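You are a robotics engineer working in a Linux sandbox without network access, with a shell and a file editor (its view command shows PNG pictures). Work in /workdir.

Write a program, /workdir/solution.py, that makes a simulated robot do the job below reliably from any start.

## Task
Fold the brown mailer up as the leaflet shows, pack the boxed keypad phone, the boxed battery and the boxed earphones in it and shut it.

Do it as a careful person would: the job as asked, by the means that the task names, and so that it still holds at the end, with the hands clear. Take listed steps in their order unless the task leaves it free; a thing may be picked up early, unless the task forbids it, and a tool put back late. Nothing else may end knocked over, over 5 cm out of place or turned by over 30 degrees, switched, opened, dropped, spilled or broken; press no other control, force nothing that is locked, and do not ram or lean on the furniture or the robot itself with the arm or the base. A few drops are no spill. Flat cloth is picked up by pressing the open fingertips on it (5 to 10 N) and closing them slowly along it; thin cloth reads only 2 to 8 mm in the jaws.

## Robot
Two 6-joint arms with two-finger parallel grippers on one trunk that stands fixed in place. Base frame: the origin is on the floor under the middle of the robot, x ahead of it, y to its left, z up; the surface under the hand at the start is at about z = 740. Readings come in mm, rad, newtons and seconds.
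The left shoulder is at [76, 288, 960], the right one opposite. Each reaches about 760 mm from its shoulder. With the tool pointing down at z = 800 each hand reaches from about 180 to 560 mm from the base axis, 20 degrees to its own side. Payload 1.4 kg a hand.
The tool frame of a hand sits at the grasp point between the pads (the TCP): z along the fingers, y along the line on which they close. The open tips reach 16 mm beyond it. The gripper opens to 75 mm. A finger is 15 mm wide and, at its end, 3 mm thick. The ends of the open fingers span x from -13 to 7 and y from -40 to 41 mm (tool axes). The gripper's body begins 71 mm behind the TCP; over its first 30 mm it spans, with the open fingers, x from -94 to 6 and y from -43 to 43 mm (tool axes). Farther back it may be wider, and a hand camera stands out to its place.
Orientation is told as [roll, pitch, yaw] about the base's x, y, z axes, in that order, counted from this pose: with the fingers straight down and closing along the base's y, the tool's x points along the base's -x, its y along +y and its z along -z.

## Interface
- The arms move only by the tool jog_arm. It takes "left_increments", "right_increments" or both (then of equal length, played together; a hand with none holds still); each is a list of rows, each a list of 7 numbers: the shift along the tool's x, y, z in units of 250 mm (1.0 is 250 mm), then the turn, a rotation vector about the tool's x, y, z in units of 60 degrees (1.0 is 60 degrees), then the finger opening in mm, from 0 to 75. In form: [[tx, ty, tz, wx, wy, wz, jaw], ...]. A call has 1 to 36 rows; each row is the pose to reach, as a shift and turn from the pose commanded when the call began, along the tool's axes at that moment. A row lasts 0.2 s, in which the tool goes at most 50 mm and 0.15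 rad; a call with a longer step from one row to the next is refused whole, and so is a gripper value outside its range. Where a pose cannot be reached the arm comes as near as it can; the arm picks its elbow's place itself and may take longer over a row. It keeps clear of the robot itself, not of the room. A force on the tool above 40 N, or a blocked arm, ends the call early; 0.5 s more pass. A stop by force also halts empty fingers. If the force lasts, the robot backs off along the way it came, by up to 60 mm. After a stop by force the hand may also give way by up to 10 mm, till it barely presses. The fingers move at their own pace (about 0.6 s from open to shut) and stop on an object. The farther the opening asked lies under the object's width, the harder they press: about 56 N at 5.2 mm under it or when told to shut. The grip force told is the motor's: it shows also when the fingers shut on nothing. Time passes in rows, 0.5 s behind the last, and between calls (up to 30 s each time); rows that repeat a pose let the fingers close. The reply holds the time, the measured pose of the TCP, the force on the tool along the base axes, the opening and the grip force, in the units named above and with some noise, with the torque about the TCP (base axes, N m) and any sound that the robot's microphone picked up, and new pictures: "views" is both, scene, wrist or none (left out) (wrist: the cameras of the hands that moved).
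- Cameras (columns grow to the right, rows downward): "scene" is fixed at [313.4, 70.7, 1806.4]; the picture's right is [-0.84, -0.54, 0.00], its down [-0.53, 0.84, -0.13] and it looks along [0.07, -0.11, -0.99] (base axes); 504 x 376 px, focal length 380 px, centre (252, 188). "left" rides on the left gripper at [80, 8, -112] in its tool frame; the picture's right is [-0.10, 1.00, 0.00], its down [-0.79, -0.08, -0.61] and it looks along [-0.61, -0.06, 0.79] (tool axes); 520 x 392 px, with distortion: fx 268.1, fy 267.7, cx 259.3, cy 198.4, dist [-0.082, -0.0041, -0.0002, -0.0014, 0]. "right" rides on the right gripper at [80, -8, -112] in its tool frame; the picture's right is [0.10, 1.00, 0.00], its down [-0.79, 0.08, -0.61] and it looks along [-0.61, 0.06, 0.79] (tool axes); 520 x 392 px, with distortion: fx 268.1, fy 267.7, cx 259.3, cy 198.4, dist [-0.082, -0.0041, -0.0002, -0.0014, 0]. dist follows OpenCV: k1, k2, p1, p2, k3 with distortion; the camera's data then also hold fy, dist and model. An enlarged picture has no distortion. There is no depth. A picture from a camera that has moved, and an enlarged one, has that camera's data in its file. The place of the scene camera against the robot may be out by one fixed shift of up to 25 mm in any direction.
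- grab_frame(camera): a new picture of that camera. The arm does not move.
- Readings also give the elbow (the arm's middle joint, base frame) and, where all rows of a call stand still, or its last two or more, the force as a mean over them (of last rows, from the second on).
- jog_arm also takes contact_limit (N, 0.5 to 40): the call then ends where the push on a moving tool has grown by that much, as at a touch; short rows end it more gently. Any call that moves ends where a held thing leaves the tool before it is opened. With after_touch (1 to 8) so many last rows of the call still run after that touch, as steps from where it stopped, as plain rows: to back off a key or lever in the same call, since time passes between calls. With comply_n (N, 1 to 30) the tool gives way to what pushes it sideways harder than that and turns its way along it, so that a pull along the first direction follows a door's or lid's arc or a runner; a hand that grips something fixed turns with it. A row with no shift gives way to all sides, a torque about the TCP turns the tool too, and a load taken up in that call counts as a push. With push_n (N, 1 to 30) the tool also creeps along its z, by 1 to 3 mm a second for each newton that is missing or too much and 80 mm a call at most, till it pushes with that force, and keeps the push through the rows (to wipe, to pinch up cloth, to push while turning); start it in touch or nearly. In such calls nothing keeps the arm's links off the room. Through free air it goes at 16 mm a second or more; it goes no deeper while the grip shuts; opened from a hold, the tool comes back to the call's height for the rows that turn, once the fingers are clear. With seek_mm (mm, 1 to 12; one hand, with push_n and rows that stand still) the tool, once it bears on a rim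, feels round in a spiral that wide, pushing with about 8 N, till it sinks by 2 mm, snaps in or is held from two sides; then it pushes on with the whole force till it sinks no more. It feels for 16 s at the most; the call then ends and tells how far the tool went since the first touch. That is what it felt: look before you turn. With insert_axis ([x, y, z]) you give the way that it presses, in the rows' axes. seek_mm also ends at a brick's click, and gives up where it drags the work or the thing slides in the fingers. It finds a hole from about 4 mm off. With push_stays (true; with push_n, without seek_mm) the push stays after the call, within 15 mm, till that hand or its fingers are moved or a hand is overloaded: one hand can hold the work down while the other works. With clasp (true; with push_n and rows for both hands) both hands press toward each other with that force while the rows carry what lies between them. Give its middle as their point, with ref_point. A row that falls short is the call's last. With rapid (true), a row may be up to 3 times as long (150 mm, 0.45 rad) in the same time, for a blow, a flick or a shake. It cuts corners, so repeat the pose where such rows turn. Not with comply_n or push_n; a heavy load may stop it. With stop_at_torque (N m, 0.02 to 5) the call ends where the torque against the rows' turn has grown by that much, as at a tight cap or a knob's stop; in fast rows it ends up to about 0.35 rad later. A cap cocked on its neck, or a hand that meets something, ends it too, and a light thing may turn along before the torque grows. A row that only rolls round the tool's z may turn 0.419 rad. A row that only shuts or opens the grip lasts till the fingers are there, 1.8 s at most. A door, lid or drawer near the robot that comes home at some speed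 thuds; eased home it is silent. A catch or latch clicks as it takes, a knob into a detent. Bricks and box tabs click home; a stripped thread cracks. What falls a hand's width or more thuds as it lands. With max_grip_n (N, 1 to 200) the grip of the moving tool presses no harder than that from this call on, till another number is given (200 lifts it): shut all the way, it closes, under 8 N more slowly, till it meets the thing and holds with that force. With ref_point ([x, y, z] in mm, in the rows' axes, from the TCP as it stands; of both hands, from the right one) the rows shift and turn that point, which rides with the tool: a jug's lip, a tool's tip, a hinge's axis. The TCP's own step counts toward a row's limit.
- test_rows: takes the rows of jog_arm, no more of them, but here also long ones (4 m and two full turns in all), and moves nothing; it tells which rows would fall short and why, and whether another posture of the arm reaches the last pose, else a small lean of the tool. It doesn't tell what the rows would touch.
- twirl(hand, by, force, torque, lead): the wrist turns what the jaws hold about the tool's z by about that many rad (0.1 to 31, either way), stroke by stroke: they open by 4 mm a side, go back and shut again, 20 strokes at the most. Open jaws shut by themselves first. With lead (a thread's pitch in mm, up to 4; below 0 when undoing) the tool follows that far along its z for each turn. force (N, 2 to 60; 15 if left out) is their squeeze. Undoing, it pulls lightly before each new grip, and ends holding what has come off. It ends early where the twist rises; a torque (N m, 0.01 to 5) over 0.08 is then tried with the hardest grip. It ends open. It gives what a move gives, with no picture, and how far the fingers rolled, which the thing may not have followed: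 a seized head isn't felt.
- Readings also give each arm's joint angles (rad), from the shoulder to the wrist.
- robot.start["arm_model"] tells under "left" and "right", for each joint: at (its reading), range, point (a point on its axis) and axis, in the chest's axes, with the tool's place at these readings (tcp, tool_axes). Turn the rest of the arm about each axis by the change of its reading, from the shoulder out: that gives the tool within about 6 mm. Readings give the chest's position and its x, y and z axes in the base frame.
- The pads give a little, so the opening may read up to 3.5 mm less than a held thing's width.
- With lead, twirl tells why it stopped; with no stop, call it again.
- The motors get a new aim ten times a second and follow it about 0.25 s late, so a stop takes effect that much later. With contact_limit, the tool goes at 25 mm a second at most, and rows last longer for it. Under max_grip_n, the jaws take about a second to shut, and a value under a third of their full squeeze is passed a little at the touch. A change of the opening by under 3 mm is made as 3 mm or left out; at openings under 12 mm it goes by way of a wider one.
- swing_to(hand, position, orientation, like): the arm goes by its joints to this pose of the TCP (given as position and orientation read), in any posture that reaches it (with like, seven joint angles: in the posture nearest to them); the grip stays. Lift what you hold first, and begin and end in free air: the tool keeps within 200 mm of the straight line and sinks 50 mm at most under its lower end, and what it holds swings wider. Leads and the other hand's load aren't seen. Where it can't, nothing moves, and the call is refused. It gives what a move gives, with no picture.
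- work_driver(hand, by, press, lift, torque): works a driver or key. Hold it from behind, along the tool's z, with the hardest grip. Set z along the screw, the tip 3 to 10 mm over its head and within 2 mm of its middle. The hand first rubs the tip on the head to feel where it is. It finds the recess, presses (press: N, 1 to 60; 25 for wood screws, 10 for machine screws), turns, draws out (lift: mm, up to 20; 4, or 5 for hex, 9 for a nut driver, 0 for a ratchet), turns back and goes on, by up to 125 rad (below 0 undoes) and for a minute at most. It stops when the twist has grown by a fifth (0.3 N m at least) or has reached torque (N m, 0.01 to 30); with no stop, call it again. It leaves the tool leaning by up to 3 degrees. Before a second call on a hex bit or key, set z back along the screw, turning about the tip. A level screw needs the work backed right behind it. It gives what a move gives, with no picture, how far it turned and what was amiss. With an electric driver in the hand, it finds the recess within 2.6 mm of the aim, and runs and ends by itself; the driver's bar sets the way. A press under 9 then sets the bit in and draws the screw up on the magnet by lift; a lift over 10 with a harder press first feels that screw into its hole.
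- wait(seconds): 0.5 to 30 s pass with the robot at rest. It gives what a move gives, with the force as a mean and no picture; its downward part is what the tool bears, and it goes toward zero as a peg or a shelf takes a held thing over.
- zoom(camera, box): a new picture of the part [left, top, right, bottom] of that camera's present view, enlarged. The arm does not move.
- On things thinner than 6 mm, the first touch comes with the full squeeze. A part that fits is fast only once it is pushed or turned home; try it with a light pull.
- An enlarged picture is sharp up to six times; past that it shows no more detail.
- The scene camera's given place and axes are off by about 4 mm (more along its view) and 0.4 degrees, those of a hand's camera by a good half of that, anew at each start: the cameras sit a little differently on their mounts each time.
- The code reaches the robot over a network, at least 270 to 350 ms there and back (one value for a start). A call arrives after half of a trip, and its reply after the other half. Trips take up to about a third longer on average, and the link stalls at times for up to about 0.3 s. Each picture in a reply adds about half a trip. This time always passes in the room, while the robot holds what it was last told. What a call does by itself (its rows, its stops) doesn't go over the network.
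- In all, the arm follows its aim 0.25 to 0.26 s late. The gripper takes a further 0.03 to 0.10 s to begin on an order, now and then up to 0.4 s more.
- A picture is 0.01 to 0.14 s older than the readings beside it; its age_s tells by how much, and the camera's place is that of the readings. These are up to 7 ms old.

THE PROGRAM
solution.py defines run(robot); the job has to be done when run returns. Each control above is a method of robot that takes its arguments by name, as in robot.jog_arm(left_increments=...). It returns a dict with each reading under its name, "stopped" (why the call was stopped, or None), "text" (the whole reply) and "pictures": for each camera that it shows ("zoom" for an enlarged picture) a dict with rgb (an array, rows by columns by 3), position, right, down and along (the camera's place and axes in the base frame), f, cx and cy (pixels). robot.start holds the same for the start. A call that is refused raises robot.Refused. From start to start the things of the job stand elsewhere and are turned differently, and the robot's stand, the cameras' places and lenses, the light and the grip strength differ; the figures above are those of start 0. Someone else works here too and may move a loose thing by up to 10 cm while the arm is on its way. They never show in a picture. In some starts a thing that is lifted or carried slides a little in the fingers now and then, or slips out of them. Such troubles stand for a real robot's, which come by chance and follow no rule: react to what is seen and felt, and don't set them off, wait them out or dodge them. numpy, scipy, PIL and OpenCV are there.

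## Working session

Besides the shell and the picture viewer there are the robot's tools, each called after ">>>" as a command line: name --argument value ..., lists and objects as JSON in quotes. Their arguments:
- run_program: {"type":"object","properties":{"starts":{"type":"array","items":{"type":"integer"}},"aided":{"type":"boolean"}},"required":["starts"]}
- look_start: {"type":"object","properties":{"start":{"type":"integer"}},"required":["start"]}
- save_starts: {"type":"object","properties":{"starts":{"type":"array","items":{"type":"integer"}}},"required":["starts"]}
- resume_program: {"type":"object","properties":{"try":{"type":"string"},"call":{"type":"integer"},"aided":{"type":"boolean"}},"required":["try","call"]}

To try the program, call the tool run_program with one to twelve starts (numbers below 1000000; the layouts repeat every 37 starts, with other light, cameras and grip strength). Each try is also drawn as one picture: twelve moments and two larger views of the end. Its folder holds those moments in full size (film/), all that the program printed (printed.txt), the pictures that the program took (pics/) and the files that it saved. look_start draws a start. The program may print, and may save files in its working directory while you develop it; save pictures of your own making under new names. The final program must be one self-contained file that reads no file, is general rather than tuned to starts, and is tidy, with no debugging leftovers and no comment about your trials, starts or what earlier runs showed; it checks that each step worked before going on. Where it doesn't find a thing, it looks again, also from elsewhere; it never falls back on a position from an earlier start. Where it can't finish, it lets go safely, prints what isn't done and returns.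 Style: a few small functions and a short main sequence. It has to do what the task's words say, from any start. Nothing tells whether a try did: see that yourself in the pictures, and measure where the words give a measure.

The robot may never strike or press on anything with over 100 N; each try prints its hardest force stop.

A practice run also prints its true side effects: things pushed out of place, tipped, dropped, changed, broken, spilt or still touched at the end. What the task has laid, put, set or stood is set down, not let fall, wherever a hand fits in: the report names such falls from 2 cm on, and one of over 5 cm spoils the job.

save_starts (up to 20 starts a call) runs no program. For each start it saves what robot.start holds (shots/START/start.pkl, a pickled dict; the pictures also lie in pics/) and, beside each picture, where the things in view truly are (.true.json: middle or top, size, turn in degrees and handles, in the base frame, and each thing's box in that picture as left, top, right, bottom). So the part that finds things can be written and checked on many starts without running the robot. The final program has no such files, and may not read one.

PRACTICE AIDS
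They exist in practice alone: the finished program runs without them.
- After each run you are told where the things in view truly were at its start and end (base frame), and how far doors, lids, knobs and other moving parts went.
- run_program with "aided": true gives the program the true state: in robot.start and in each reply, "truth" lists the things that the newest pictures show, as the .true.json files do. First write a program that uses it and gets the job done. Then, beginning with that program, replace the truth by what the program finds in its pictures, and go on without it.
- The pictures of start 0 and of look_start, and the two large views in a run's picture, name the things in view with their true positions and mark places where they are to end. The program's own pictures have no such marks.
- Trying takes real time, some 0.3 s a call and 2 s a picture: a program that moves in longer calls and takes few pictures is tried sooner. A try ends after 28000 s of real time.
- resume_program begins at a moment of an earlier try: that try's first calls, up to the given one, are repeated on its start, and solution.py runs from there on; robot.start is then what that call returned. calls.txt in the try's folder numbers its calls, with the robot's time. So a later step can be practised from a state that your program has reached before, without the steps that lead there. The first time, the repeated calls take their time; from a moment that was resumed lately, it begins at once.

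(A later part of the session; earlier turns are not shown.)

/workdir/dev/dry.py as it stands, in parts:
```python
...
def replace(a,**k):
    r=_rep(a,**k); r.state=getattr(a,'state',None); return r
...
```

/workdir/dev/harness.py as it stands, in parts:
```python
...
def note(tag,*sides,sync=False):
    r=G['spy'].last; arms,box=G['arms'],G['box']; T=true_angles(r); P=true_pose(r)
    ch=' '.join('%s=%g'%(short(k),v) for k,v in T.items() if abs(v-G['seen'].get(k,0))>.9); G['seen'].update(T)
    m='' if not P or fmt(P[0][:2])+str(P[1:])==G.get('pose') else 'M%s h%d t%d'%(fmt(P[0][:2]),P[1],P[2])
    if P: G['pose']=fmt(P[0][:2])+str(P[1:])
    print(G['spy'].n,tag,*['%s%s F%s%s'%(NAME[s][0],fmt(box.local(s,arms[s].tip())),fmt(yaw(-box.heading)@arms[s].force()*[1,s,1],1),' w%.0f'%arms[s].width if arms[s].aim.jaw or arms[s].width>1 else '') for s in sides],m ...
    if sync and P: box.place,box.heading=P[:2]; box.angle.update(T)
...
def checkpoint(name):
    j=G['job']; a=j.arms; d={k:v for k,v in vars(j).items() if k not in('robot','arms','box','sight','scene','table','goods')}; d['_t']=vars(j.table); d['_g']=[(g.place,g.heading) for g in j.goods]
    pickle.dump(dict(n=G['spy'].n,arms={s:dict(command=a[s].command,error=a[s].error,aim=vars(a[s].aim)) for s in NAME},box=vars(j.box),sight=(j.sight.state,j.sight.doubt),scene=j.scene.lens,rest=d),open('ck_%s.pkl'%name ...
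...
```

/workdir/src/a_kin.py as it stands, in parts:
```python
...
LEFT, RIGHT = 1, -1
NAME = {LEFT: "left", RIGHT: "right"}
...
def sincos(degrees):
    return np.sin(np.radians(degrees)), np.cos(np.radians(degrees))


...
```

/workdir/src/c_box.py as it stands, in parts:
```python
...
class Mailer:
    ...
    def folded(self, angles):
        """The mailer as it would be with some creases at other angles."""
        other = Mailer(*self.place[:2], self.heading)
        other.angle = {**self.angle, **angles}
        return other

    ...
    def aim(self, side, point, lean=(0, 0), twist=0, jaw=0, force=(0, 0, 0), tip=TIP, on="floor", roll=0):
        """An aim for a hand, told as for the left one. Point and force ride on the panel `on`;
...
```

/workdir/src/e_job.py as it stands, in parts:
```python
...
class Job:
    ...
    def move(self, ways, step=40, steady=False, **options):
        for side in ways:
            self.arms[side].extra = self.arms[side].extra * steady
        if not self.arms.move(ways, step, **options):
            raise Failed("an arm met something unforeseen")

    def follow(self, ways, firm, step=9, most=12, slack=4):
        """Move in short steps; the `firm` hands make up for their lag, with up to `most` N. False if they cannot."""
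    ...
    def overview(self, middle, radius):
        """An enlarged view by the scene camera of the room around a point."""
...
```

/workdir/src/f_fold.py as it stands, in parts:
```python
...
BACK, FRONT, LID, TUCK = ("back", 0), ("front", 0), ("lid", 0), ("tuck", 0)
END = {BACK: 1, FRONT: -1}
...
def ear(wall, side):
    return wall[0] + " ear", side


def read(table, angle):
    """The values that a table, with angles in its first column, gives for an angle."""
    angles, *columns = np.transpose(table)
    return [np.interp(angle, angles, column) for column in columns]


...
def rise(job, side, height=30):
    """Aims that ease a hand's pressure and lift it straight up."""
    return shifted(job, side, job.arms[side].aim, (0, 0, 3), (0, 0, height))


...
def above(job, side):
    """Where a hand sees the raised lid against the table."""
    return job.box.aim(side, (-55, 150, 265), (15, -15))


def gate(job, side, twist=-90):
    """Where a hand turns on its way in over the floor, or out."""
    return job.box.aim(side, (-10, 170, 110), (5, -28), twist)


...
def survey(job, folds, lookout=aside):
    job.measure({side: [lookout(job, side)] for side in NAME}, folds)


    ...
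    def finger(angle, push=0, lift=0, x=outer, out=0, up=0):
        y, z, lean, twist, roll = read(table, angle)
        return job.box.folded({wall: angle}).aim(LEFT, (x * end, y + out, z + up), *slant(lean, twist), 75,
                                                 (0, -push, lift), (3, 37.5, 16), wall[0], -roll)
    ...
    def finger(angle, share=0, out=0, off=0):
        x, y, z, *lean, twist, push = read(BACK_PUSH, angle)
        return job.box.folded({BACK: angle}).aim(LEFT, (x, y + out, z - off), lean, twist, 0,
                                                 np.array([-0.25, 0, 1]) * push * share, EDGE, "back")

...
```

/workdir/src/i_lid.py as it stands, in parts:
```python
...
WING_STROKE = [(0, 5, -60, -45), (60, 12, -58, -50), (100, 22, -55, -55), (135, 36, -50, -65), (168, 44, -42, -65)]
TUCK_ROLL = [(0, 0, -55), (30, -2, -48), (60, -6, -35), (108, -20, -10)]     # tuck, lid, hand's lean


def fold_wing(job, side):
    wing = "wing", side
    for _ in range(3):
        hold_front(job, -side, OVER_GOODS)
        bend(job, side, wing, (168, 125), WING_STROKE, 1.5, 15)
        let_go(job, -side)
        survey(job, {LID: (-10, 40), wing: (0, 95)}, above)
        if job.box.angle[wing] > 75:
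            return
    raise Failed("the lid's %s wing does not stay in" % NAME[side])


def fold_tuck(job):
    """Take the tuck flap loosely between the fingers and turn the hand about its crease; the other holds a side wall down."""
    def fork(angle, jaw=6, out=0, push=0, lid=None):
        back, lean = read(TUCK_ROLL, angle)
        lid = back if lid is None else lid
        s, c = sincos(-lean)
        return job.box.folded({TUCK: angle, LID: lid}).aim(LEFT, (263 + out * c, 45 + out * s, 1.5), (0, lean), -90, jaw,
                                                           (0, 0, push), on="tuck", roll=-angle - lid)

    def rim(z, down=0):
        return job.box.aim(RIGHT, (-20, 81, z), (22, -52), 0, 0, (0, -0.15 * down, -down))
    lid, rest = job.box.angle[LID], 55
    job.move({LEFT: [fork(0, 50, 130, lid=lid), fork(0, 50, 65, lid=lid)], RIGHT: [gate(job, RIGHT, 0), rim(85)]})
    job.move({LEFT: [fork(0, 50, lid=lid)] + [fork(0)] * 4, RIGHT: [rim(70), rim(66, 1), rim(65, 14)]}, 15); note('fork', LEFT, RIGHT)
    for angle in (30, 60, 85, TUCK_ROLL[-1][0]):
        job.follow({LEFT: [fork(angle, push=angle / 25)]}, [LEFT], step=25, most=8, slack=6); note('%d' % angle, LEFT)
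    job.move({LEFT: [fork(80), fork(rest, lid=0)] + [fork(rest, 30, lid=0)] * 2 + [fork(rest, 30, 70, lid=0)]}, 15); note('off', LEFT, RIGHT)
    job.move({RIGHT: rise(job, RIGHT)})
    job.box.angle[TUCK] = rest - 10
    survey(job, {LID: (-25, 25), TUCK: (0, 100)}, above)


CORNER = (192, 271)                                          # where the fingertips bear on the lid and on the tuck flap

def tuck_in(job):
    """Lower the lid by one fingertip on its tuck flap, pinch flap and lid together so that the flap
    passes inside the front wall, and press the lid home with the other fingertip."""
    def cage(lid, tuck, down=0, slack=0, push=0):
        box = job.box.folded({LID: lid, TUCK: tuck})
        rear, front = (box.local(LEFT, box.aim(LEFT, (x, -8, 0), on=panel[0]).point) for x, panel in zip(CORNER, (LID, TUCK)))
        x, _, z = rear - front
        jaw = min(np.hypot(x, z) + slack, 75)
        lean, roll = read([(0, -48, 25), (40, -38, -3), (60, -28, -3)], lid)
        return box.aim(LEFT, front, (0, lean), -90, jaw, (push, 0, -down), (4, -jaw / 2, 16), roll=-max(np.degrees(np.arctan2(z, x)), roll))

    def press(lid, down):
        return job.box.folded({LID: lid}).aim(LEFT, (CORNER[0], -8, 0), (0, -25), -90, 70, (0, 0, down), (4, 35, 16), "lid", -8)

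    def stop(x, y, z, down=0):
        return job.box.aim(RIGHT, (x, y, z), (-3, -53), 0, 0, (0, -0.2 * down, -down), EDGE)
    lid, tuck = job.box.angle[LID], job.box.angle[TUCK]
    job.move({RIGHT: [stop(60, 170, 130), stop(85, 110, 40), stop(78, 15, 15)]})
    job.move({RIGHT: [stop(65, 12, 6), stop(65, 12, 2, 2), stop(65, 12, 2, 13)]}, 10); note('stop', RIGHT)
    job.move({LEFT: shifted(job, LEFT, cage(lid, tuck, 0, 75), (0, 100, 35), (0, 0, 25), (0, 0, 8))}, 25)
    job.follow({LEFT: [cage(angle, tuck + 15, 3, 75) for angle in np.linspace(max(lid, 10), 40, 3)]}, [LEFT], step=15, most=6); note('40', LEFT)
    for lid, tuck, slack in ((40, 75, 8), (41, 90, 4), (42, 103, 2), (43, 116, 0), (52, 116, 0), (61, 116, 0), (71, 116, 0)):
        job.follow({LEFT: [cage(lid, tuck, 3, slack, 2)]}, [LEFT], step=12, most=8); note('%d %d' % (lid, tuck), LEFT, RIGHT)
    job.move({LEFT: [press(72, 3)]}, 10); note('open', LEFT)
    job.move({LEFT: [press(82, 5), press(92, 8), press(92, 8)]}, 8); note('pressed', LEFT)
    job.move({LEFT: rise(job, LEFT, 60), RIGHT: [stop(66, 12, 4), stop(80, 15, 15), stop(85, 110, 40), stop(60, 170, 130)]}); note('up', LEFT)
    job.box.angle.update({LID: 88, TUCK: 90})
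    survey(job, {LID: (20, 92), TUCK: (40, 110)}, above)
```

View /workdir/dev/a.png

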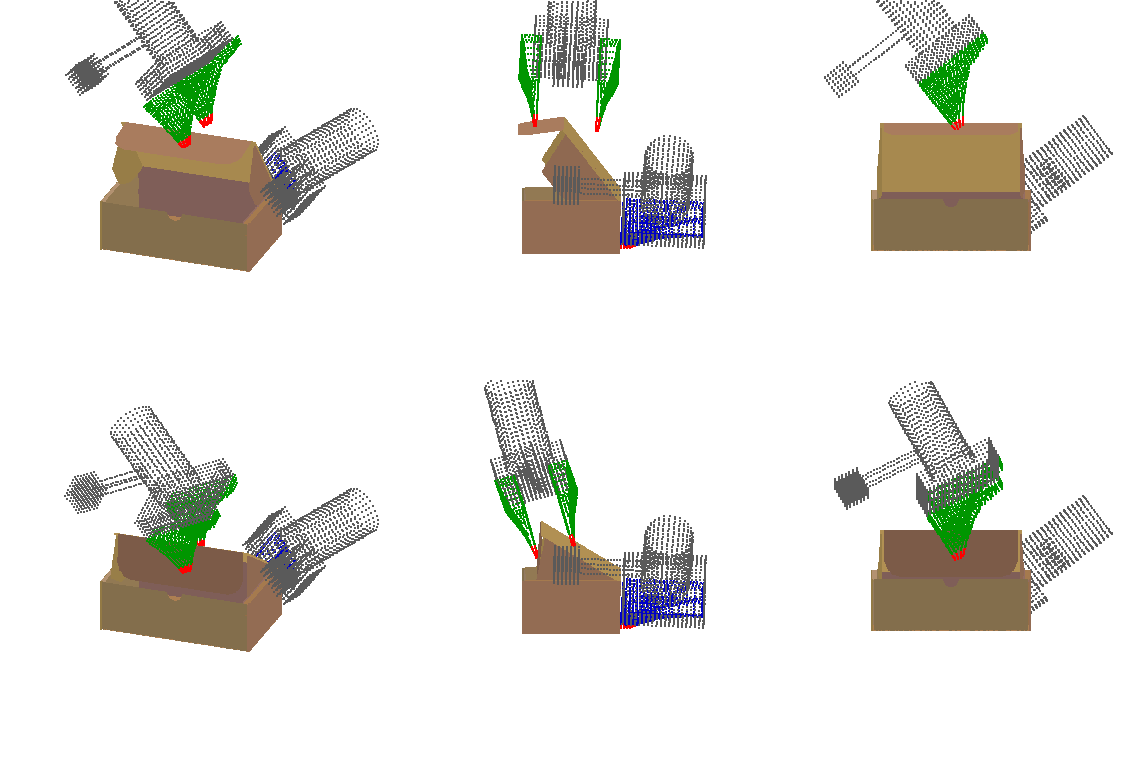

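>>> resume_program --try "055_start30" --call 516 --aided true

```text
start 30: the program ran to its end; ended at 1088 s after 35 calls; force stops 0; side effects: none; picture: runs/057_start30/film.png
truly, at the start (base frame, mm): brown mailer middle [409.0, -78.0, 741.0], turned -84.0 degrees; boxed keypad phone middle [569.0, 327.0, 749.0], turned 131.0 degrees; brown mailer inside top [413.0, -78.0, 743.0], turned -84.0 degrees; boxed battery middle [599.0, -274.0, 748.0], turned 30.0 degrees; boxed earphones middle [608.0, -383.0, 748.0], turned -61.0 degrees; brown mailer left front ear middle [308.0, 34.0, 741.0], turned to -0.0 degrees (shut 90.0, open 0.0); brown mailer left outer wall middle [396.0, 51.0, 741.0], turned to -0.0 degrees (shut 90.0, open 0.0); brown mailer left wall top middle [393.0, 86.0, 741.0], turned to 0.0 degrees (shut 90.0, open 0.0); brown mailer left inner wall middle [390.0, 120.0, 741.0], turned to 0.0 degrees (shut 90.0, open 0.0); brown mailer front wall middle [319.0, -87.0, 741.0], turned to 0.0 degrees (shut 90.0, open 0.0); brown mailer left back ear middle [486.0, 51.0, 741.0], turned to 0.0 degrees (shut 90.0, open 0.0); brown mailer back wall middle [499.0, -70.0, 741.0], turned to -0.0 degrees (shut 90.0, open 0.0); brown mailer right front ear middle [332.0, -208.0, 741.0], turned to -0.0 degrees (shut 90.0, open 0.0); brown mailer right outer wall middle [421.0, -208.0, 741.0], turned to -0.0 degrees (shut 90.0, open 0.0); brown mailer left lid wing middle [577.0, 49.0, 741.0], turned to 0.0 degrees (shut 90.0, open 0.0); brown mailer right inner wall middle [428.0, -277.0, 741.0], turned to 0.0 degrees (shut 90.0, open 0.0)
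truly, at the end (base frame, mm): brown mailer middle [459.0, -15.0, 741.0], turned -93.0 degrees; boxed keypad phone middle [471.0, -7.0, 752.0], turned 87.0 degrees; boxed battery middle [456.0, 17.0, 770.0], turned -2.0 degrees; boxed earphones middle [449.0, -49.0, 770.0], turned -1.0 degrees; brown mailer tuck flap middle [397.0, -11.0, 867.0], turned to 47.2 degrees (shut 90.0, open 0.0); brown mailer right lid wing middle [451.0, -102.0, 820.0], turned to 88.2 degrees (shut 90.0, open 0.0); brown mailer left lid wing middle [461.0, 73.0, 820.0], turned to 88.2 degrees (shut 90.0, open 0.0); brown mailer right wall top middle [454.0, -110.0, 804.0], turned to 92.6 degrees (shut 90.0, open 0.0); brown mailer left wall top middle [464.0, 80.0, 805.0], turned to 80.8 degrees (shut 90.0, open 0.0); brown mailer lid middle [470.0, -15.0, 838.0], turned to 52.6 degrees (shut 90.0, open 0.0); brown mailer right outer wall middle [454.0, -113.0, 773.0], turned to 89.6 degrees (shut 90.0, open 0.0); brown mailer right inner wall middle [454.0, -106.0, 773.0], turned to 86.8 degrees (shut 90.0, open 0.0); brown mailer left outer wall middle [464.0, 84.0, 773.0], turned to 89.6 degrees (shut 90.0, open 0.0); brown mailer front wall middle [400.0, -12.0, 773.0], turned to 90.8 degrees (shut 90.0, open 0.0); brown mailer back wall middle [517.0, -18.0, 773.0], turned to 91.2 degrees (shut 90.0, open 0.0)
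truly, parts that move: brown mailer left front ear turns from 90 (shut) to 0 (open) degrees: -0 at the start, -0 to -0 on the way, -0 at the end; brown mailer left outer wall turns from 90 (shut) to 0 (open) degrees: -0 at the start, -0 to 89.6 on the way, 89.6 at the end; brown mailer left wall top turns from 90 (shut) to 0 (open) degrees: 0 at the start, 0 to 80.8 on the way, 80.8 at the end; brown mailer left inner wall turns from 90 (shut) to 0 (open) degrees: 0 at the start, 0 to 98.6 on the way, 98.4 at the end; brown mailer front wall turns from 90 (shut) to 0 (open) degrees: 0 at the start, 0 to 91.2 on the way, 90.8 at the end; brown mailer left back ear turns from 90 (shut) to 0 (open) degrees: 0 at the start, 0 to 0 on the way, 0 at the end; brown mailer back wall turns from 90 (shut) to 0 (open) degrees: -0 at the start, -0 to 91.2 on the way, 91.2 at the end; brown mailer right front ear turns from 90 (shut) to 0 (open) degrees: -0 at the start, -0 to -0 on the way, -0 at the end
517  see 608 (438.5 -11.8) -2.4 /(451 -15) -3 lid=2.4/1.4 tuc=42.0/43.3
519 stop r(73 22 -2) F(-0.9 -5.0 -13.3) M(451 -15) h-3 t0 bac=90.9 iR=86.5 oR=89.6 rR=92.8 lid=1.4 wR=82.6 fro=90 iL=98.6 oL=89.6 rL=80.6 wL=85.9
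529 40 l(-50 -7 148) F(-0.5 -0.6 -1.5) w75  tuc=63 lid=39.1 wL=87.5 wR=87.4
531 40 75 l(-47 -9 138) F(0.9 -0.4 -2.1) w75 r(73 22 -2) F(-1.0 -5.0 -13.4) M(455 -17) h-1 t0 tuc=70.4 lid=41.6
532 41 90 l(-44 -10 132) F(1.4 -0.7 -3.2) w63 r(73 22 -2) F(-1.0 -5.0 -13.4) M(459 -16) h-2 t0 lid=44.5
536 42 103 l(-44 -7 119) F(3.2 -0.8 -2.6) w54 r(73 22 -2) F(-1.0 -5.0 -13.3) M(460 -16) h-2 t0 tuc=75.1 lid=51.9
540 43 116 l(-38 -6 114) F(5.4 -1.2 -2.0) w46 r(73 22 -2) F(-1.0 -5.0 -13.3) M(461 -15) h-3 t0 tuc=81 bac=90 lid=55.9
542 52 116 l(-40 -6 100) F(5.6 -1.7 -2.3) w46 r(73 22 -2) F(-1.0 -5.0 -13.3)  tuc=89.5 lid=62.9
544 61 116 l(-43 -7 85) F(4.7 -1.6 -0.9) w46 r(73 22 -2) F(-1.0 -5.0 -13.3)  tuc=90.6 lid=70.5
546 71 116 l(-48 -7 67) F(5.8 -2.4 -2.1) w46 r(73 22 -2) F(-1.0 -5.0 -13.3) M(461 -16) h-3 t0 tuc=82.3 lid=79.3 fro=91.2
547 open l(-12 -10 84) F(-1.4 0.5 -2.1) w70 M(459 -15) h-3 t0 tuc=51.5 bac=91.2 lid=76.6
548 pressed l(-15 -7 68) F(2.2 -1.2 -11.2) w70  tuc=40.9 lid=86.9
549 up l(-12 -8 118) F(-0.8 0.4 1.7) w70  tuc=44.5 lid=60.8
550  see 604 (447.4 -10.3) -2.4 /(459 -15) -3 lid=54.5/52.6 tuc=45.7/47.2
```

```bash
cd /workdir && python - <<'E'
p='src/i_lid.py'; s=open(p).read()
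a=s.index('def fold_tuck'); b=s.index('CORNER =')
s=s[:a]+'''def fold_tuck(job):
    """Take the tuck flap loosely between the fingers, turn the hand about its crease, and push on with the upper finger.
    The other hand holds a side wall down."""
    def fork(angle, jaw=6, out=0, push=0):
        lean = np.interp(angle, [0, 30, 60, 85], [-55, -48, -35, -12])
        s, c = sincos(-lean)
        return job.box.folded({TUCK: angle}).aim(LEFT, (np.interp(angle, [85, 100], [265, 274]) + out * c, 38 + out * s, 1.5), (0, lean), -90, jaw,
                                                 (0, 0, push), (1, (jaw / 2 - 1.5) * (push > 0), 16), "tuck", -min(angle, 85))

    def rim(z, down=0):
        return job.box.aim(RIGHT, (-20, 81, z), (22, -52), 0, 0, (0, -0.15 * down, -down))
    job.move({LEFT: [fork(0, 50, 125), fork(0, 50, 65)], RIGHT: [gate(job, RIGHT, 0), rim(85)]})
    job.move({LEFT: [fork(0, 50)] + [fork(0)] * 4, RIGHT: [rim(70), rim(66, 1), rim(65, 14)]}, 15); note('fork', LEFT, RIGHT)
    for angle, jaw, push in ((30, 6, 0.5), (60, 6, 2), (85, 6, 4), (100, 36, 4), (115, 36, 4), (130, 36, 4)):
        job.follow({LEFT: [fork(angle, jaw, 0, push)]}, [LEFT], step=25, most=7, slack=5); note('%d' % angle, LEFT)
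    job.move({LEFT: [fork(100, 36, 0, 1.5), fork(70, 36), fork(70, 36, 70)]}, 15); note('off', LEFT, RIGHT)
    job.move({RIGHT: rise(job, RIGHT)})
    job.box.angle[TUCK] = 65
    survey(job, {LID: (-25, 25), TUCK: (20, 100)}, above)


'''+s[b:]
s=s.replace('''TUCK_ROLL = [(0, 0, -55), (30, -2, -48), (60, -6, -35), (108, -20, -10)]     # tuck, lid, hand's lean\n''','')
s=s.replace("CORNER = (192, 271)","CORNER = (192, 274)")
s=s.replace('''    job.move({RIGHT: [stop(60, 170, 130), stop(85, 110, 40), stop(78, 15, 15)]})
    job.move({RIGHT: [stop(65, 12, 6), stop(65, 12, 2, 2), stop(65, 12, 2, 13)]}, 10); note('stop', RIGHT)''','''    job.move({RIGHT: [stop(60, 170, 130), stop(80, 110, 40), stop(75, 25, 22)]})
    job.follow({RIGHT: [stop(64, 20, 12)]}, [RIGHT], step=15, most=2, slack=2.5); note('stop', RIGHT)
    job.move({RIGHT: [stop(64, 20, 2, 1), stop(64, 20, 2, 12)]}, 6, steady=True); note('stop', RIGHT)''')
s=s.replace("[stop(66, 12, 4), stop(80, 15, 15), stop(85, 110, 40), stop(60, 170, 130)]","[stop(66, 20, 6), stop(75, 25, 22), stop(80, 110, 40), stop(60, 170, 130)]")
s=s.replace("(-3, -53), 0, 0, (0, -0.2 * down, -down)","(-2, -54), 0, 0, (0, 0, -down)").replace("(x, -8, 0)","(x, -15, 0)").replace("(CORNER[0], -8, 0)","(CORNER[0], -15, 0)")
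s=s.replace("cage(angle, tuck + 15, 3, 75)","cage(angle, tuck + 10, 2.5, 75)").replace("((40, 75, 8), (41, 90, 4), (42, 103, 2), (43, 116, 0), (52, 116, 0), (61, 116, 0), (71, 116, 0))","((40, 90, 6), (41, 103, 3), (42, 116, 0), (52, 116, 0), (61, 116, 0), (69, 116, 0))")
open(p,'w').write(s)
E
cat > dev/x20.py <<'E'
def main(job):
    fold_tuck(job); checkpoint('creased')
    tuck_in(job)
    job.overview(job.box.place,200)
def PRE(job):
    job.box.angle.update({BACK:88,FRONT:89,LID:-2,**{ear(w,s):89 for w in END for s in NAME},**{(n,s):a for n,a in (('outer',90),('rim',81),('inner',98),('wing',86)) for s in NAME}}); job.arms.state=dict(job.box.angle); job.move({s:[above(job,s)] for s in NAME})
RESUME=('055_start30','wings')
E
./dry x20 at=426,-10,0;./dry x20 at=435,-15,-5;./dry x20 at=430,0,5; ./mk x20
```

```text
fold_tuck:32 l m0.06[0:q4+0]
fold_tuck:35 l m0.13[0:far+5]
fold_tuck:36 l m0.15[0:far+0]
tuck_in:63 r.body-bac=1@0 r.body-lid=-1@0 r.body-wR=1@0 r.body-beR=2@0 r.body-oR=2@0
tuck_in:64 r dq0.18 r.body-bac=1@0 r.body-lid=-0@0 r.body-beR=3@0 r.body-oR=2@0 r.body-wR=2@0
tuck_in:71 r.body-bac=3@0 r.body-lid=4@0 r.body-beR=4@0 r.body-oR=4@0 r.body-wR=6@0
rows 172 aims 47
fold_tuck:32 l m-0.29[0:q4+0]
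fold_tuck:33 l m0.17[0:far+0]
fold_tuck:35 l m0.12[0:far+5]
fold_tuck:36 l m0.14[0:far+0]
tuck_in:63 r.body-bac=1@0 r.body-lid=-1@0 r.body-wR=1@0 r.body-beR=2@0 r.body-oR=2@0
tuck_in:64 r dq0.18 r.body-bac=1@0 r.body-lid=-0@0 r.body-beR=3@0 r.body-oR=2@0 r.body-wR=2@0
tuck_in:71 r.body-bac=3@0 r.body-lid=4@0 r.body-beR=4@0 r.body-oR=4@0 r.body-wR=6@0
rows 172 aims 47
fold_tuck:35 l m0.15[0:far+5]
fold_tuck:36 l m0.17[0:far+0]
tuck_in:62 r m-0.02[0:q4+0]
tuck_in:63 r.body-bac=1@0 r.body-lid=-1@0 r.body-wR=1@0 r.body-beR=2@0 r.body-oR=2@0
tuck_in:64 r dq0.18 r.body-bac=1@0 r.body-lid=-0@0 r.body-beR=3@0 r.body-oR=2@0 r.body-wR=2@0
tuck_in:71 r m-0.02[3:q4+0] r.body-bac=3@0 r.body-lid=4@0 r.body-beR=4@0 r.body-oR=4@0 r.body-wR=6@0
measure:23 r m0.10[0:q4+0]
rows 172 aims 47
```

```bash
cd /workdir && sed -i 's/(-55, 150, 265), (15, -15)/(-50, 150, 260), (20, -15)/' src/f_fold.py && python - <<'E'
p='src/i_lid.py'; s=open(p).read()
s=s.replace("[fork(0, 50, 125), fork(0, 50, 65)]","[job.box.aim(LEFT, (35, 150, 240), (20, -50), -80, 50), fork(0, 50, 65)]")
s=s.replace("stop(60, 170, 130)","job.box.aim(RIGHT, (45, 180, 120), (18, -50))")
s=s.replace("stop(64, 20, 2, 12)","stop(64, 20, 2, 11)").replace("(-2, -54), 0, 0","(-3, -53), 0, 0")
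s=s.replace("[-55, -48, -35, -12])","[-55, -48, -38, -20])").replace("min(angle, 85))","min(angle, 82))")
open(p,'w').write(s)
E
for a in 426,-10,0 438,-18,-6 432,0,6; do ./dry x20 at=$a | grep " m[-0]\|gap\|arm\|cam\|motor"; echo; done; ./mk x20
```

```text
fold_tuck:35 l m0.15[0:far+5]
fold_tuck:36 l m0.17[0:far+0]

fold_tuck:32 l m-0.00[1:far+0]
fold_tuck:33 l m0.06[0:far+0]
fold_tuck:35 l m0.16[0:far+5]
fold_tuck:36 l m0.18[0:far+0]

fold_tuck:35 l m0.18[0:far+5]
tuck_in:62 r m-0.15[1:far+0]
tuck_in:63 r m0.12[0:far+0] r.body-lid=1@0 r.body-bac=2@0 r.body-beR=4@0 r.body-oR=3@0 r.body-wR=3@0
tuck_in:64 r m0.20[0:far+0] r dq0.17 r.body-bac=2@0 r.body-lid=1@0 r.body-beR=4@0 r.body-oR=3@0 r.body-wR=4@0
tuck_in:71 r m-0.15[2:far+0] r.body-bac=4@0 r.body-lid=6@0 r.body-beR=6@0 r.body-oR=5@0 r.body-wR=7@0
```

>>> resume_program --try "055_start30" --call 497 --aided true

```text
start 30: the program ran to its end; ended at 1103 s after 70 calls; force stops 0; side effects: none; picture: runs/058_start30/film.png
truly, at the start (base frame, mm): brown mailer middle [409.0, -78.0, 741.0], turned -84.0 degrees; boxed keypad phone middle [569.0, 327.0, 749.0], turned 131.0 degrees; brown mailer inside top [413.0, -78.0, 743.0], turned -84.0 degrees; boxed battery middle [599.0, -274.0, 748.0], turned 30.0 degrees; boxed earphones middle [608.0, -383.0, 748.0], turned -61.0 degrees; brown mailer left front ear middle [308.0, 34.0, 741.0], turned to -0.0 degrees (shut 90.0, open 0.0); brown mailer left outer wall middle [396.0, 51.0, 741.0], turned to -0.0 degrees (shut 90.0, open 0.0); brown mailer left wall top middle [393.0, 86.0, 741.0], turned to 0.0 degrees (shut 90.0, open 0.0); brown mailer left inner wall middle [390.0, 120.0, 741.0], turned to 0.0 degrees (shut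 90.0, open 0.0); brown mailer front wall middle [319.0, -87.0, 741.0], turned to 0.0 degrees (shut 90.0, open 0.0); brown mailer left back ear middle [486.0, 51.0, 741.0], turned to 0.0 degrees (shut 90.0, open 0.0); brown mailer back wall middle [499.0, -70.0, 741.0], turned to -0.0 degrees (shut 90.0, open 0.0); brown mailer right front ear middle [332.0, -208.0, 741.0], turned to -0.0 degrees (shut 90.0, open 0.0); brown mailer right outer wall middle [421.0, -208.0, 741.0], turned to -0.0 degrees (shut 90.0, open 0.0); brown mailer left lid wing middle [577.0, 49.0, 741.0], turned to 0.0 degrees (shut 90.0, open 0.0); brown mailer right inner wall middle [428.0, -277.0, 741.0], turned to 0.0 degrees (shut 90.0, open 0.0)
truly, at the end (base frame, mm): brown mailer middle [441.0, -17.0, 741.0], turned -92.0 degrees; brown mailer right wall top middle [438.0, -112.0, 804.0], turned to 93.7 degrees (shut 90.0, open 0.0); brown mailer left wall top middle [445.0, 78.0, 805.0], turned to 80.7 degrees (shut 90.0, open 0.0); brown mailer right lid wing middle [439.0, -104.0, 779.0], turned to 89.0 degrees (shut 90.0, open 0.0); brown mailer right outer wall middle [438.0, -115.0, 773.0], turned to 89.6 degrees (shut 90.0, open 0.0); brown mailer right inner wall middle [438.0, -108.0, 773.0], turned to 85.6 degrees (shut 90.0, open 0.0); brown mailer left lid wing middle [445.0, 70.0, 779.0], turned to 89.1 degrees (shut 90.0, open 0.0); brown mailer left outer wall middle [445.0, 82.0, 773.0], turned to 89.6 degrees (shut 90.0, open 0.0); brown mailer left inner wall middle [445.0, 75.0, 775.0], turned to 98.6 degrees (shut 90.0, open 0.0); brown mailer lid middle [442.0, -17.0, 802.0], turned to 91.1 degrees (shut 90.0, open 0.0); brown mailer front wall middle [382.0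, -14.0, 773.0], turned to 89.2 degrees (shut 90.0, open 0.0); brown mailer tuck flap middle [385.0, -15.0, 772.0], turned to 88.5 degrees (shut 90.0, open 0.0); brown mailer back wall middle [500.0, -19.0, 773.0], turned to 91.2 degrees (shut 90.0, open 0.0)
truly, parts that move: brown mailer left front ear turns from 90 (shut) to 0 (open) degrees: -0 at the start, -0 to -0 on the way, -0 at the end; brown mailer left outer wall turns from 90 (shut) to 0 (open) degrees: -0 at the start, -0 to 89.6 on the way, 89.6 at the end; brown mailer left wall top turns from 90 (shut) to 0 (open) degrees: 0 at the start, 0 to 80.7 on the way, 80.7 at the end; brown mailer left inner wall turns from 90 (shut) to 0 (open) degrees: 0 at the start, 0 to 98.8 on the way, 98.6 at the end; brown mailer front wall turns from 90 (shut) to 0 (open) degrees: 0 at the start, 0 to 91.2 on the way, 89.2 at the end; brown mailer left back ear turns from 90 (shut) to 0 (open) degrees: 0 at the start, 0 to 0 on the way, 0 at the end; brown mailer back wall turns from 90 (shut) to 0 (open) degrees: -0 at the start, -0 to 91.2 on the way, 91.2 at the end; brown mailer right front ear turns from 90 (shut) to 0 (open) degrees: -0 at the start, -0 to -0 on the way, -0 at the end
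499 fork l(67 40 210) F(0.3 -0.8 -0.8) w6 r(-24 81 62) F(-0.1 -0.9 -12.1) M(437 -13) h0 t0 rR=90 iR=89.3 oR=90.1 wR=82.7 wL=86 fro=90 lid=-1.5 bac=89.1 rL=80.6 iL=98.7
505 30 l(48 37 204) F(3.4 -1.9 -0.4) w7 M(438 -13) h-1 t1 rR=92.4 iR=87 tuc=15.6 lid=4.6
508 60 l(41 37 196) F(1.6 -0.7 -0.7) w6 M(440 -14) h-2 t0 tuc=48.1
  STOP 509 stopped in row 2 (left hand): the held thing left the tool; the commanded pose is now the measured o
  STOP 511 stopped in row 2 (left hand): the held thing left the tool; the commanded pose is now the measured o
514 85 l(35 39 182) F(1.2 -0.5 -3.1) w6 M(441 -15) h-2 t0 rR=94.8 iR=85.5 tuc=70.2 lid=8.1
518 100 l(28 39 179) F(0.4 -0.7 -4.9) w36  tuc=69 lid=10.4
522 115 l(31 37 176) F(1.8 -1.6 -7.9) w36  tuc=75.2 lid=8.6
526 130 l(37 38 176) F(3.0 -2.0 -9.1) w36  tuc=79.7 lid=6.3
527 off l(-17 72 212) F(0.2 -0.1 0.3) w36 r(-22 81 60) F(-1.0 0.3 -10.8)  tuc=45.4 lid=1.6
529  see 406 (429.9 -11.2) -2.3 /(441 -15) -3 lid=2.8/1.5 tuc=61.1/45.4
== checkpoint creased 529 t=1041
538 stop r(64 25 6) F(-0.0 -2.1 1.4) M(441 -15) h-3 t0 rR=93.9 oL=89.6
539 stop r(63 27 -2) F(0.2 -2.1 -11.1) M(440 -15) h-3 t0 
549 40 l(-52 -14 139) F(0.2 -0.0 -1.9) w75  tuc=64.5 lid=44.5 wR=87.9 wL=87.9
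553 40 90 l(-48 -13 127) F(3.8 -1.9 -3.0) w66 r(63 27 -1) F(0.2 -2.1 -11.2) M(441 -15) h-2 t0 tuc=79.4 lid=47.3
554 41 103 l(-41 -14 123) F(3.9 -2.3 -3.7) w58 r(66 27 -2) F(-0.4 -1.7 -11.2) M(443 -17) h-2 t0 tuc=87.7
556 42 116 l(-35 -15 114) F(4.6 -2.2 -3.0) w48 r(66 27 -2) F(-0.4 -1.7 -11.1)  tuc=106.3 lid=51.4
558 52 116 l(-40 -17 98) F(4.1 -1.5 -2.1) w48 r(66 27 -2) F(-0.4 -1.7 -11.1)  tuc=111.6 lid=58.7
560 61 116 l(-44 -18 83) F(3.4 -0.2 -1.0) w48 r(66 27 -2) F(-0.4 -1.7 -11.1)  lid=65.5
562 69 116 l(-45 -18 70) F(3.2 0.7 -0.3) w48 r(66 27 -2) F(-0.4 -1.7 -11.1)  lid=72
563 open l(-5 -14 89) F(-1.4 -0.2 -3.2) w70 M(442 -17) h-2 t0 tuc=102.4 lid=69.9
564 pressed l(-12 -12 63) F(0.6 -0.4 -8.3) w70 M(441 -17) h-2 t0 tuc=88.5 lid=91.1
565 up l(-12 -12 120) F(-0.4 -0.2 0.7) w69  
566  see 416 (430.1 -12.7) -1.3 /(441 -17) -2 lid=81.3/91.1 tuc=85.0/88.5
```

```bash
cd /workdir && python - <<'E'
p='src/i_lid.py'; s=open(p).read()
a=s.index('    def fork('); b=s.index('    def rim(')
s=s[:a]+'''    def fork(angle, jaw=6, out=0, push=0):
        lid, x, lean = read(TUCK_ROLL, angle)
        s, c = sincos(-lean)
        box = job.box.folded({TUCK: angle, LID: job.box.angle[LID] + lid})
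        return box.aim(LEFT, (x + out * c, 38 + out * s, 1.5), (0, lean), -90, jaw, (0, 0, push),
                       (1, (jaw / 2 - 1.5) * (push > 0), 16), "tuck", -min(angle + lid, 84))

'''+s[b:]
s=s.replace("\n\n\ndef fold_wing",'''
TUCK_ROLL = [                               # tuck's angle, how far the lid gives, finger's place on the blank, its lean
    (0, 0, 265, -55), (30, 5, 265, -48), (60, 8, 267, -38), (80, 10, 270, -24), (95, 10, 280, -20), (130, 4, 280, -20)]


def fold_wing''',1)
s=s.replace("((30, 6, 0.5), (60, 6, 2), (85, 6, 4), (100, 36, 4), (115, 36, 4), (130, 36, 4))","((30, 6, 0.5), (60, 6, 2), (80, 6, 4), (95, 36, 4), (112, 36, 4), (128, 36, 4))")
s=s.replace("survey(job, {LID: (20, 92), TUCK: (40, 110)}, above)","survey(job, {LID: (20, 92), TUCK: (40, 110)})")
s=s.replace("{LID: 88, TUCK: 90}","{LID: 90, TUCK: 90}")
open(p,'w').write(s)
E
for a in 426,-10,0 438,-18,-6 ; do ./dry x20 at=$a | grep "fold_tuck"; echo; done; ./mk x20
```

```text
fold_tuck:38 l m0.04[0:far+5]
fold_tuck:39 l m0.05[0:far+0]

fold_tuck:35 l m-0.00[1:far+0]
fold_tuck:36 l m0.06[0:far+0]
fold_tuck:38 l m0.04[0:far+5]
fold_tuck:39 l m0.05[0:far+0]
```

>>> resume_program --try "055_start30" --call 497 --aided true

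```text
start 30: the program ran to its end; ended at 1134 s after 92 calls; force stops 0; side effects: none; picture: runs/059_start30/film.png
truly, at the start (base frame, mm): brown mailer middle [409.0, -78.0, 741.0], turned -84.0 degrees; boxed keypad phone middle [569.0, 327.0, 749.0], turned 131.0 degrees; brown mailer inside top [413.0, -78.0, 743.0], turned -84.0 degrees; boxed battery middle [599.0, -274.0, 748.0], turned 30.0 degrees; boxed earphones middle [608.0, -383.0, 748.0], turned -61.0 degrees; brown mailer left front ear middle [308.0, 34.0, 741.0], turned to -0.0 degrees (shut 90.0, open 0.0); brown mailer left outer wall middle [396.0, 51.0, 741.0], turned to -0.0 degrees (shut 90.0, open 0.0); brown mailer left wall top middle [393.0, 86.0, 741.0], turned to 0.0 degrees (shut 90.0, open 0.0); brown mailer left inner wall middle [390.0, 120.0, 741.0], turned to 0.0 degrees (shut 90.0, open 0.0); brown mailer front wall middle [319.0, -87.0, 741.0], turned to 0.0 degrees (shut 90.0, open 0.0); brown mailer left back ear middle [486.0, 51.0, 741.0], turned to 0.0 degrees (shut 90.0, open 0.0); brown mailer back wall middle [499.0, -70.0, 741.0], turned to -0.0 degrees (shut 90.0, open 0.0); brown mailer right front ear middle [332.0, -208.0, 741.0], turned to -0.0 degrees (shut 90.0, open 0.0); brown mailer right outer wall middle [421.0, -208.0, 741.0], turned to -0.0 degrees (shut 90.0, open 0.0); brown mailer left lid wing middle [577.0, 49.0, 741.0], turned to 0.0 degrees (shut 90.0, open 0.0); brown mailer right inner wall middle [428.0, -277.0, 741.0], turned to 0.0 degrees (shut 90.0, open 0.0)
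truly, at the end (base frame, mm): brown mailer middle [375.0, -16.0, 741.0], turned -106.0 degrees; boxed battery middle [381.0, 15.0, 770.0], turned -16.0 degrees; boxed earphones middle [360.0, -47.0, 770.0], turned -14.0 degrees; brown mailer left wall top middle [401.0, 76.0, 805.0], turned to 80.8 degrees (shut 90.0, open 0.0); brown mailer left lid wing middle [395.0, 70.0, 814.0], turned to 88.3 degrees (shut 90.0, open 0.0); brown mailer right wall top middle [348.0, -107.0, 804.0], turned to 93.0 degrees (shut 90.0, open 0.0); brown mailer right lid wing middle [346.0, -99.0, 814.0], turned to 88.3 degrees (shut 90.0, open 0.0); brown mailer left outer wall middle [402.0, 79.0, 773.0], turned to 89.6 degrees (shut 90.0, open 0.0); brown mailer left inner wall middle [400.0, 72.0, 775.0], turned to 98.5 degrees (shut 90.0, open 0.0); brown mailer right outer wall middle [347.0, -110.0, 773.0], turned to 89.6 degrees (shut 90.0, open 0.0); brown mailer right inner wall middle [349.0, -103.0, 773.0], turned to 86.3 degrees (shut 90.0, open 0.0); brown mailer lid middle [383.0, -18.0, 834.0], turned to 58.0 degrees (shut 90.0, open 0.0); brown mailer tuck flap middle [309.0, 4.0, 862.0], turned to 33.0 degrees (shut 90.0, open 0.0); brown mailer back wall middle [431.0, -32.0, 773.0], turned to 91.2 degrees (shut 90.0, open 0.0); brown mailer front wall middle [318.0, 1.0, 773.0], turned to 90.8 degrees (shut 90.0, open 0.0)
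truly, parts that move: brown mailer left front ear turns from 90 (shut) to 0 (open) degrees: -0 at the start, -0 to -0 on the way, -0 at the end; brown mailer left outer wall turns from 90 (shut) to 0 (open) degrees: -0 at the start, -0 to 89.6 on the way, 89.6 at the end; brown mailer left wall top turns from 90 (shut) to 0 (open) degrees: 0 at the start, 0 to 80.8 on the way, 80.8 at the end; brown mailer left inner wall turns from 90 (shut) to 0 (open) degrees: 0 at the start, 0 to 98.7 on the way, 98.5 at the end; brown mailer front wall turns from 90 (shut) to 0 (open) degrees: 0 at the start, 0 to 90.8 on the way, 90.8 at the end; brown mailer left back ear turns from 90 (shut) to 0 (open) degrees: 0 at the start, 0 to 0 on the way, 0 at the end; brown mailer back wall turns from 90 (shut) to 0 (open) degrees: -0 at the start, -0 to 91.2 on the way, 91.2 at the end; brown mailer right front ear turns from 90 (shut) to 0 (open) degrees: -0 at the start, -0 to -0 on the way, -0 at the end
499 fork l(67 40 208) F(-0.1 -0.4 -0.4) w6 r(-24 81 62) F(-0.2 -0.8 -12.0) M(437 -13) h0 t0 rR=91.8 oR=90.4 iR=87.6 wR=82.7 wL=86 fro=90 lid=-1.5 bac=89.2 rL=80.6 iL=98.7
503 30 l(36 39 201) F(3.2 -2.4 -1.5) w7  tuc=16.6 lid=8.3
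506 60 l(23 38 192) F(-0.3 -1.0 -1.0) w6 M(438 -13) h-1 t0 tuc=51.2
  STOP 507 stopped in row 2 (left hand): the held thing left the tool; the commanded pose is now the measured o
  STOP 509 stopped in row 3 (left hand): the held thing left the tool; the commanded pose is now the measured o
  STOP 511 stopped in row 3 (left hand): the held thing left the tool; the commanded pose is now the measured o
  STOP 513 stopped in row 3 (left hand): the held thing left the tool; the commanded pose is now the measured o
519 80 l(9 41 179) F(-0.3 1.8 -1.3) w6 M(439 -14) h-1 t0 tuc=60 lid=17.1
525 95 l(3 39 174) F(2.1 -1.9 -3.7) w36 M(439 -15) h-1 t0 tuc=61.2 lid=19.8
529 112 l(12 35 172) F(4.4 -1.2 -6.7) w37  tuc=66.6 lid=17.9
533 128 l(23 35 172) F(3.8 -0.6 -8.8) w37  tuc=75.1 lid=13.6 bac=90.1
534 off l(-43 73 194) F(-3.8 2.1 2.2) w36 r(-15 82 59) F(-2.1 1.3 -9.2)  tuc=41.8 lid=7.3 bac=91.2
536  see 436 (427.1 -11.4) -0.3 /(439 -15) -1 lid=7.4/7.3 tuc=41.0/41.8
== checkpoint creased 536 t=1054
545 stop r(64 22 7) F(-0.3 -0.9 1.6)  oL=89.6
546 stop r(64 27 -1) F(0.0 -2.0 -11.4) M(438 -15) h-1 t0 
557 40 l(-54 -14 152) F(-0.2 0.1 -0.2) w75  tuc=55.6 lid=39.3 wR=87.4 wL=87.6
565 40 90 l(-44 -19 130) F(3.6 0.8 -2.6) w67 r(64 26 -1) F(-0.1 -1.8 -11.4) M(439 -15) h-1 t0 lid=52.8 tuc=56.7
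569 41 103 l(-41 -13 121) F(4.9 0.6 -1.2) w57 r(68 25 -2) F(-0.9 -1.1 -11.1) M(445 -13) h-3 t0 bac=90 lid=60.1 tuc=51.7
573 42 116 l(-37 -13 114) F(6.6 -0.7 -1.8) w47 r(69 25 -2) F(-0.8 -1.2 -11.1) M(445 -13) h-3 t2 tuc=47.7 lid=67.9
577 52 116 l(-38 -14 101) F(-0.7 -0.1 0.5) w46 r(69 25 -1) F(-0.9 -1.1 -11.1) M(416 -12) h-10 t0 lid=65.5 bac=91.2 tuc=41.4
579 61 116 l(-44 -14 81) F(-0.9 0.1 0.7) w46 r(69 25 -1) F(-0.9 -1.1 -11.1)  lid=80.4
584 69 116 l(-45 -18 71) F(0.2 -0.9 -3.4) w46 r(69 25 -2) F(-0.9 -1.1 -11.1) M(418 -16) h-10 t0 lid=86.8 tuc=36.2
585 open l(-19 -15 77) F(-0.4 0.6 -0.9) w70 M(375 -16) h-16 t0 tuc=35.2
586 pressed l(-20 -14 74) F(5.1 -2.2 -14.9) w70  tuc=31
587 up l(-15 -16 116) F(-0.1 0.8 2.2) w70  lid=62.7 tuc=33
588  see 175 (363.6 -11.3) -16.5 /(375 -16) -16 lid=55.5/58.0 tuc=38.7/33.0
```

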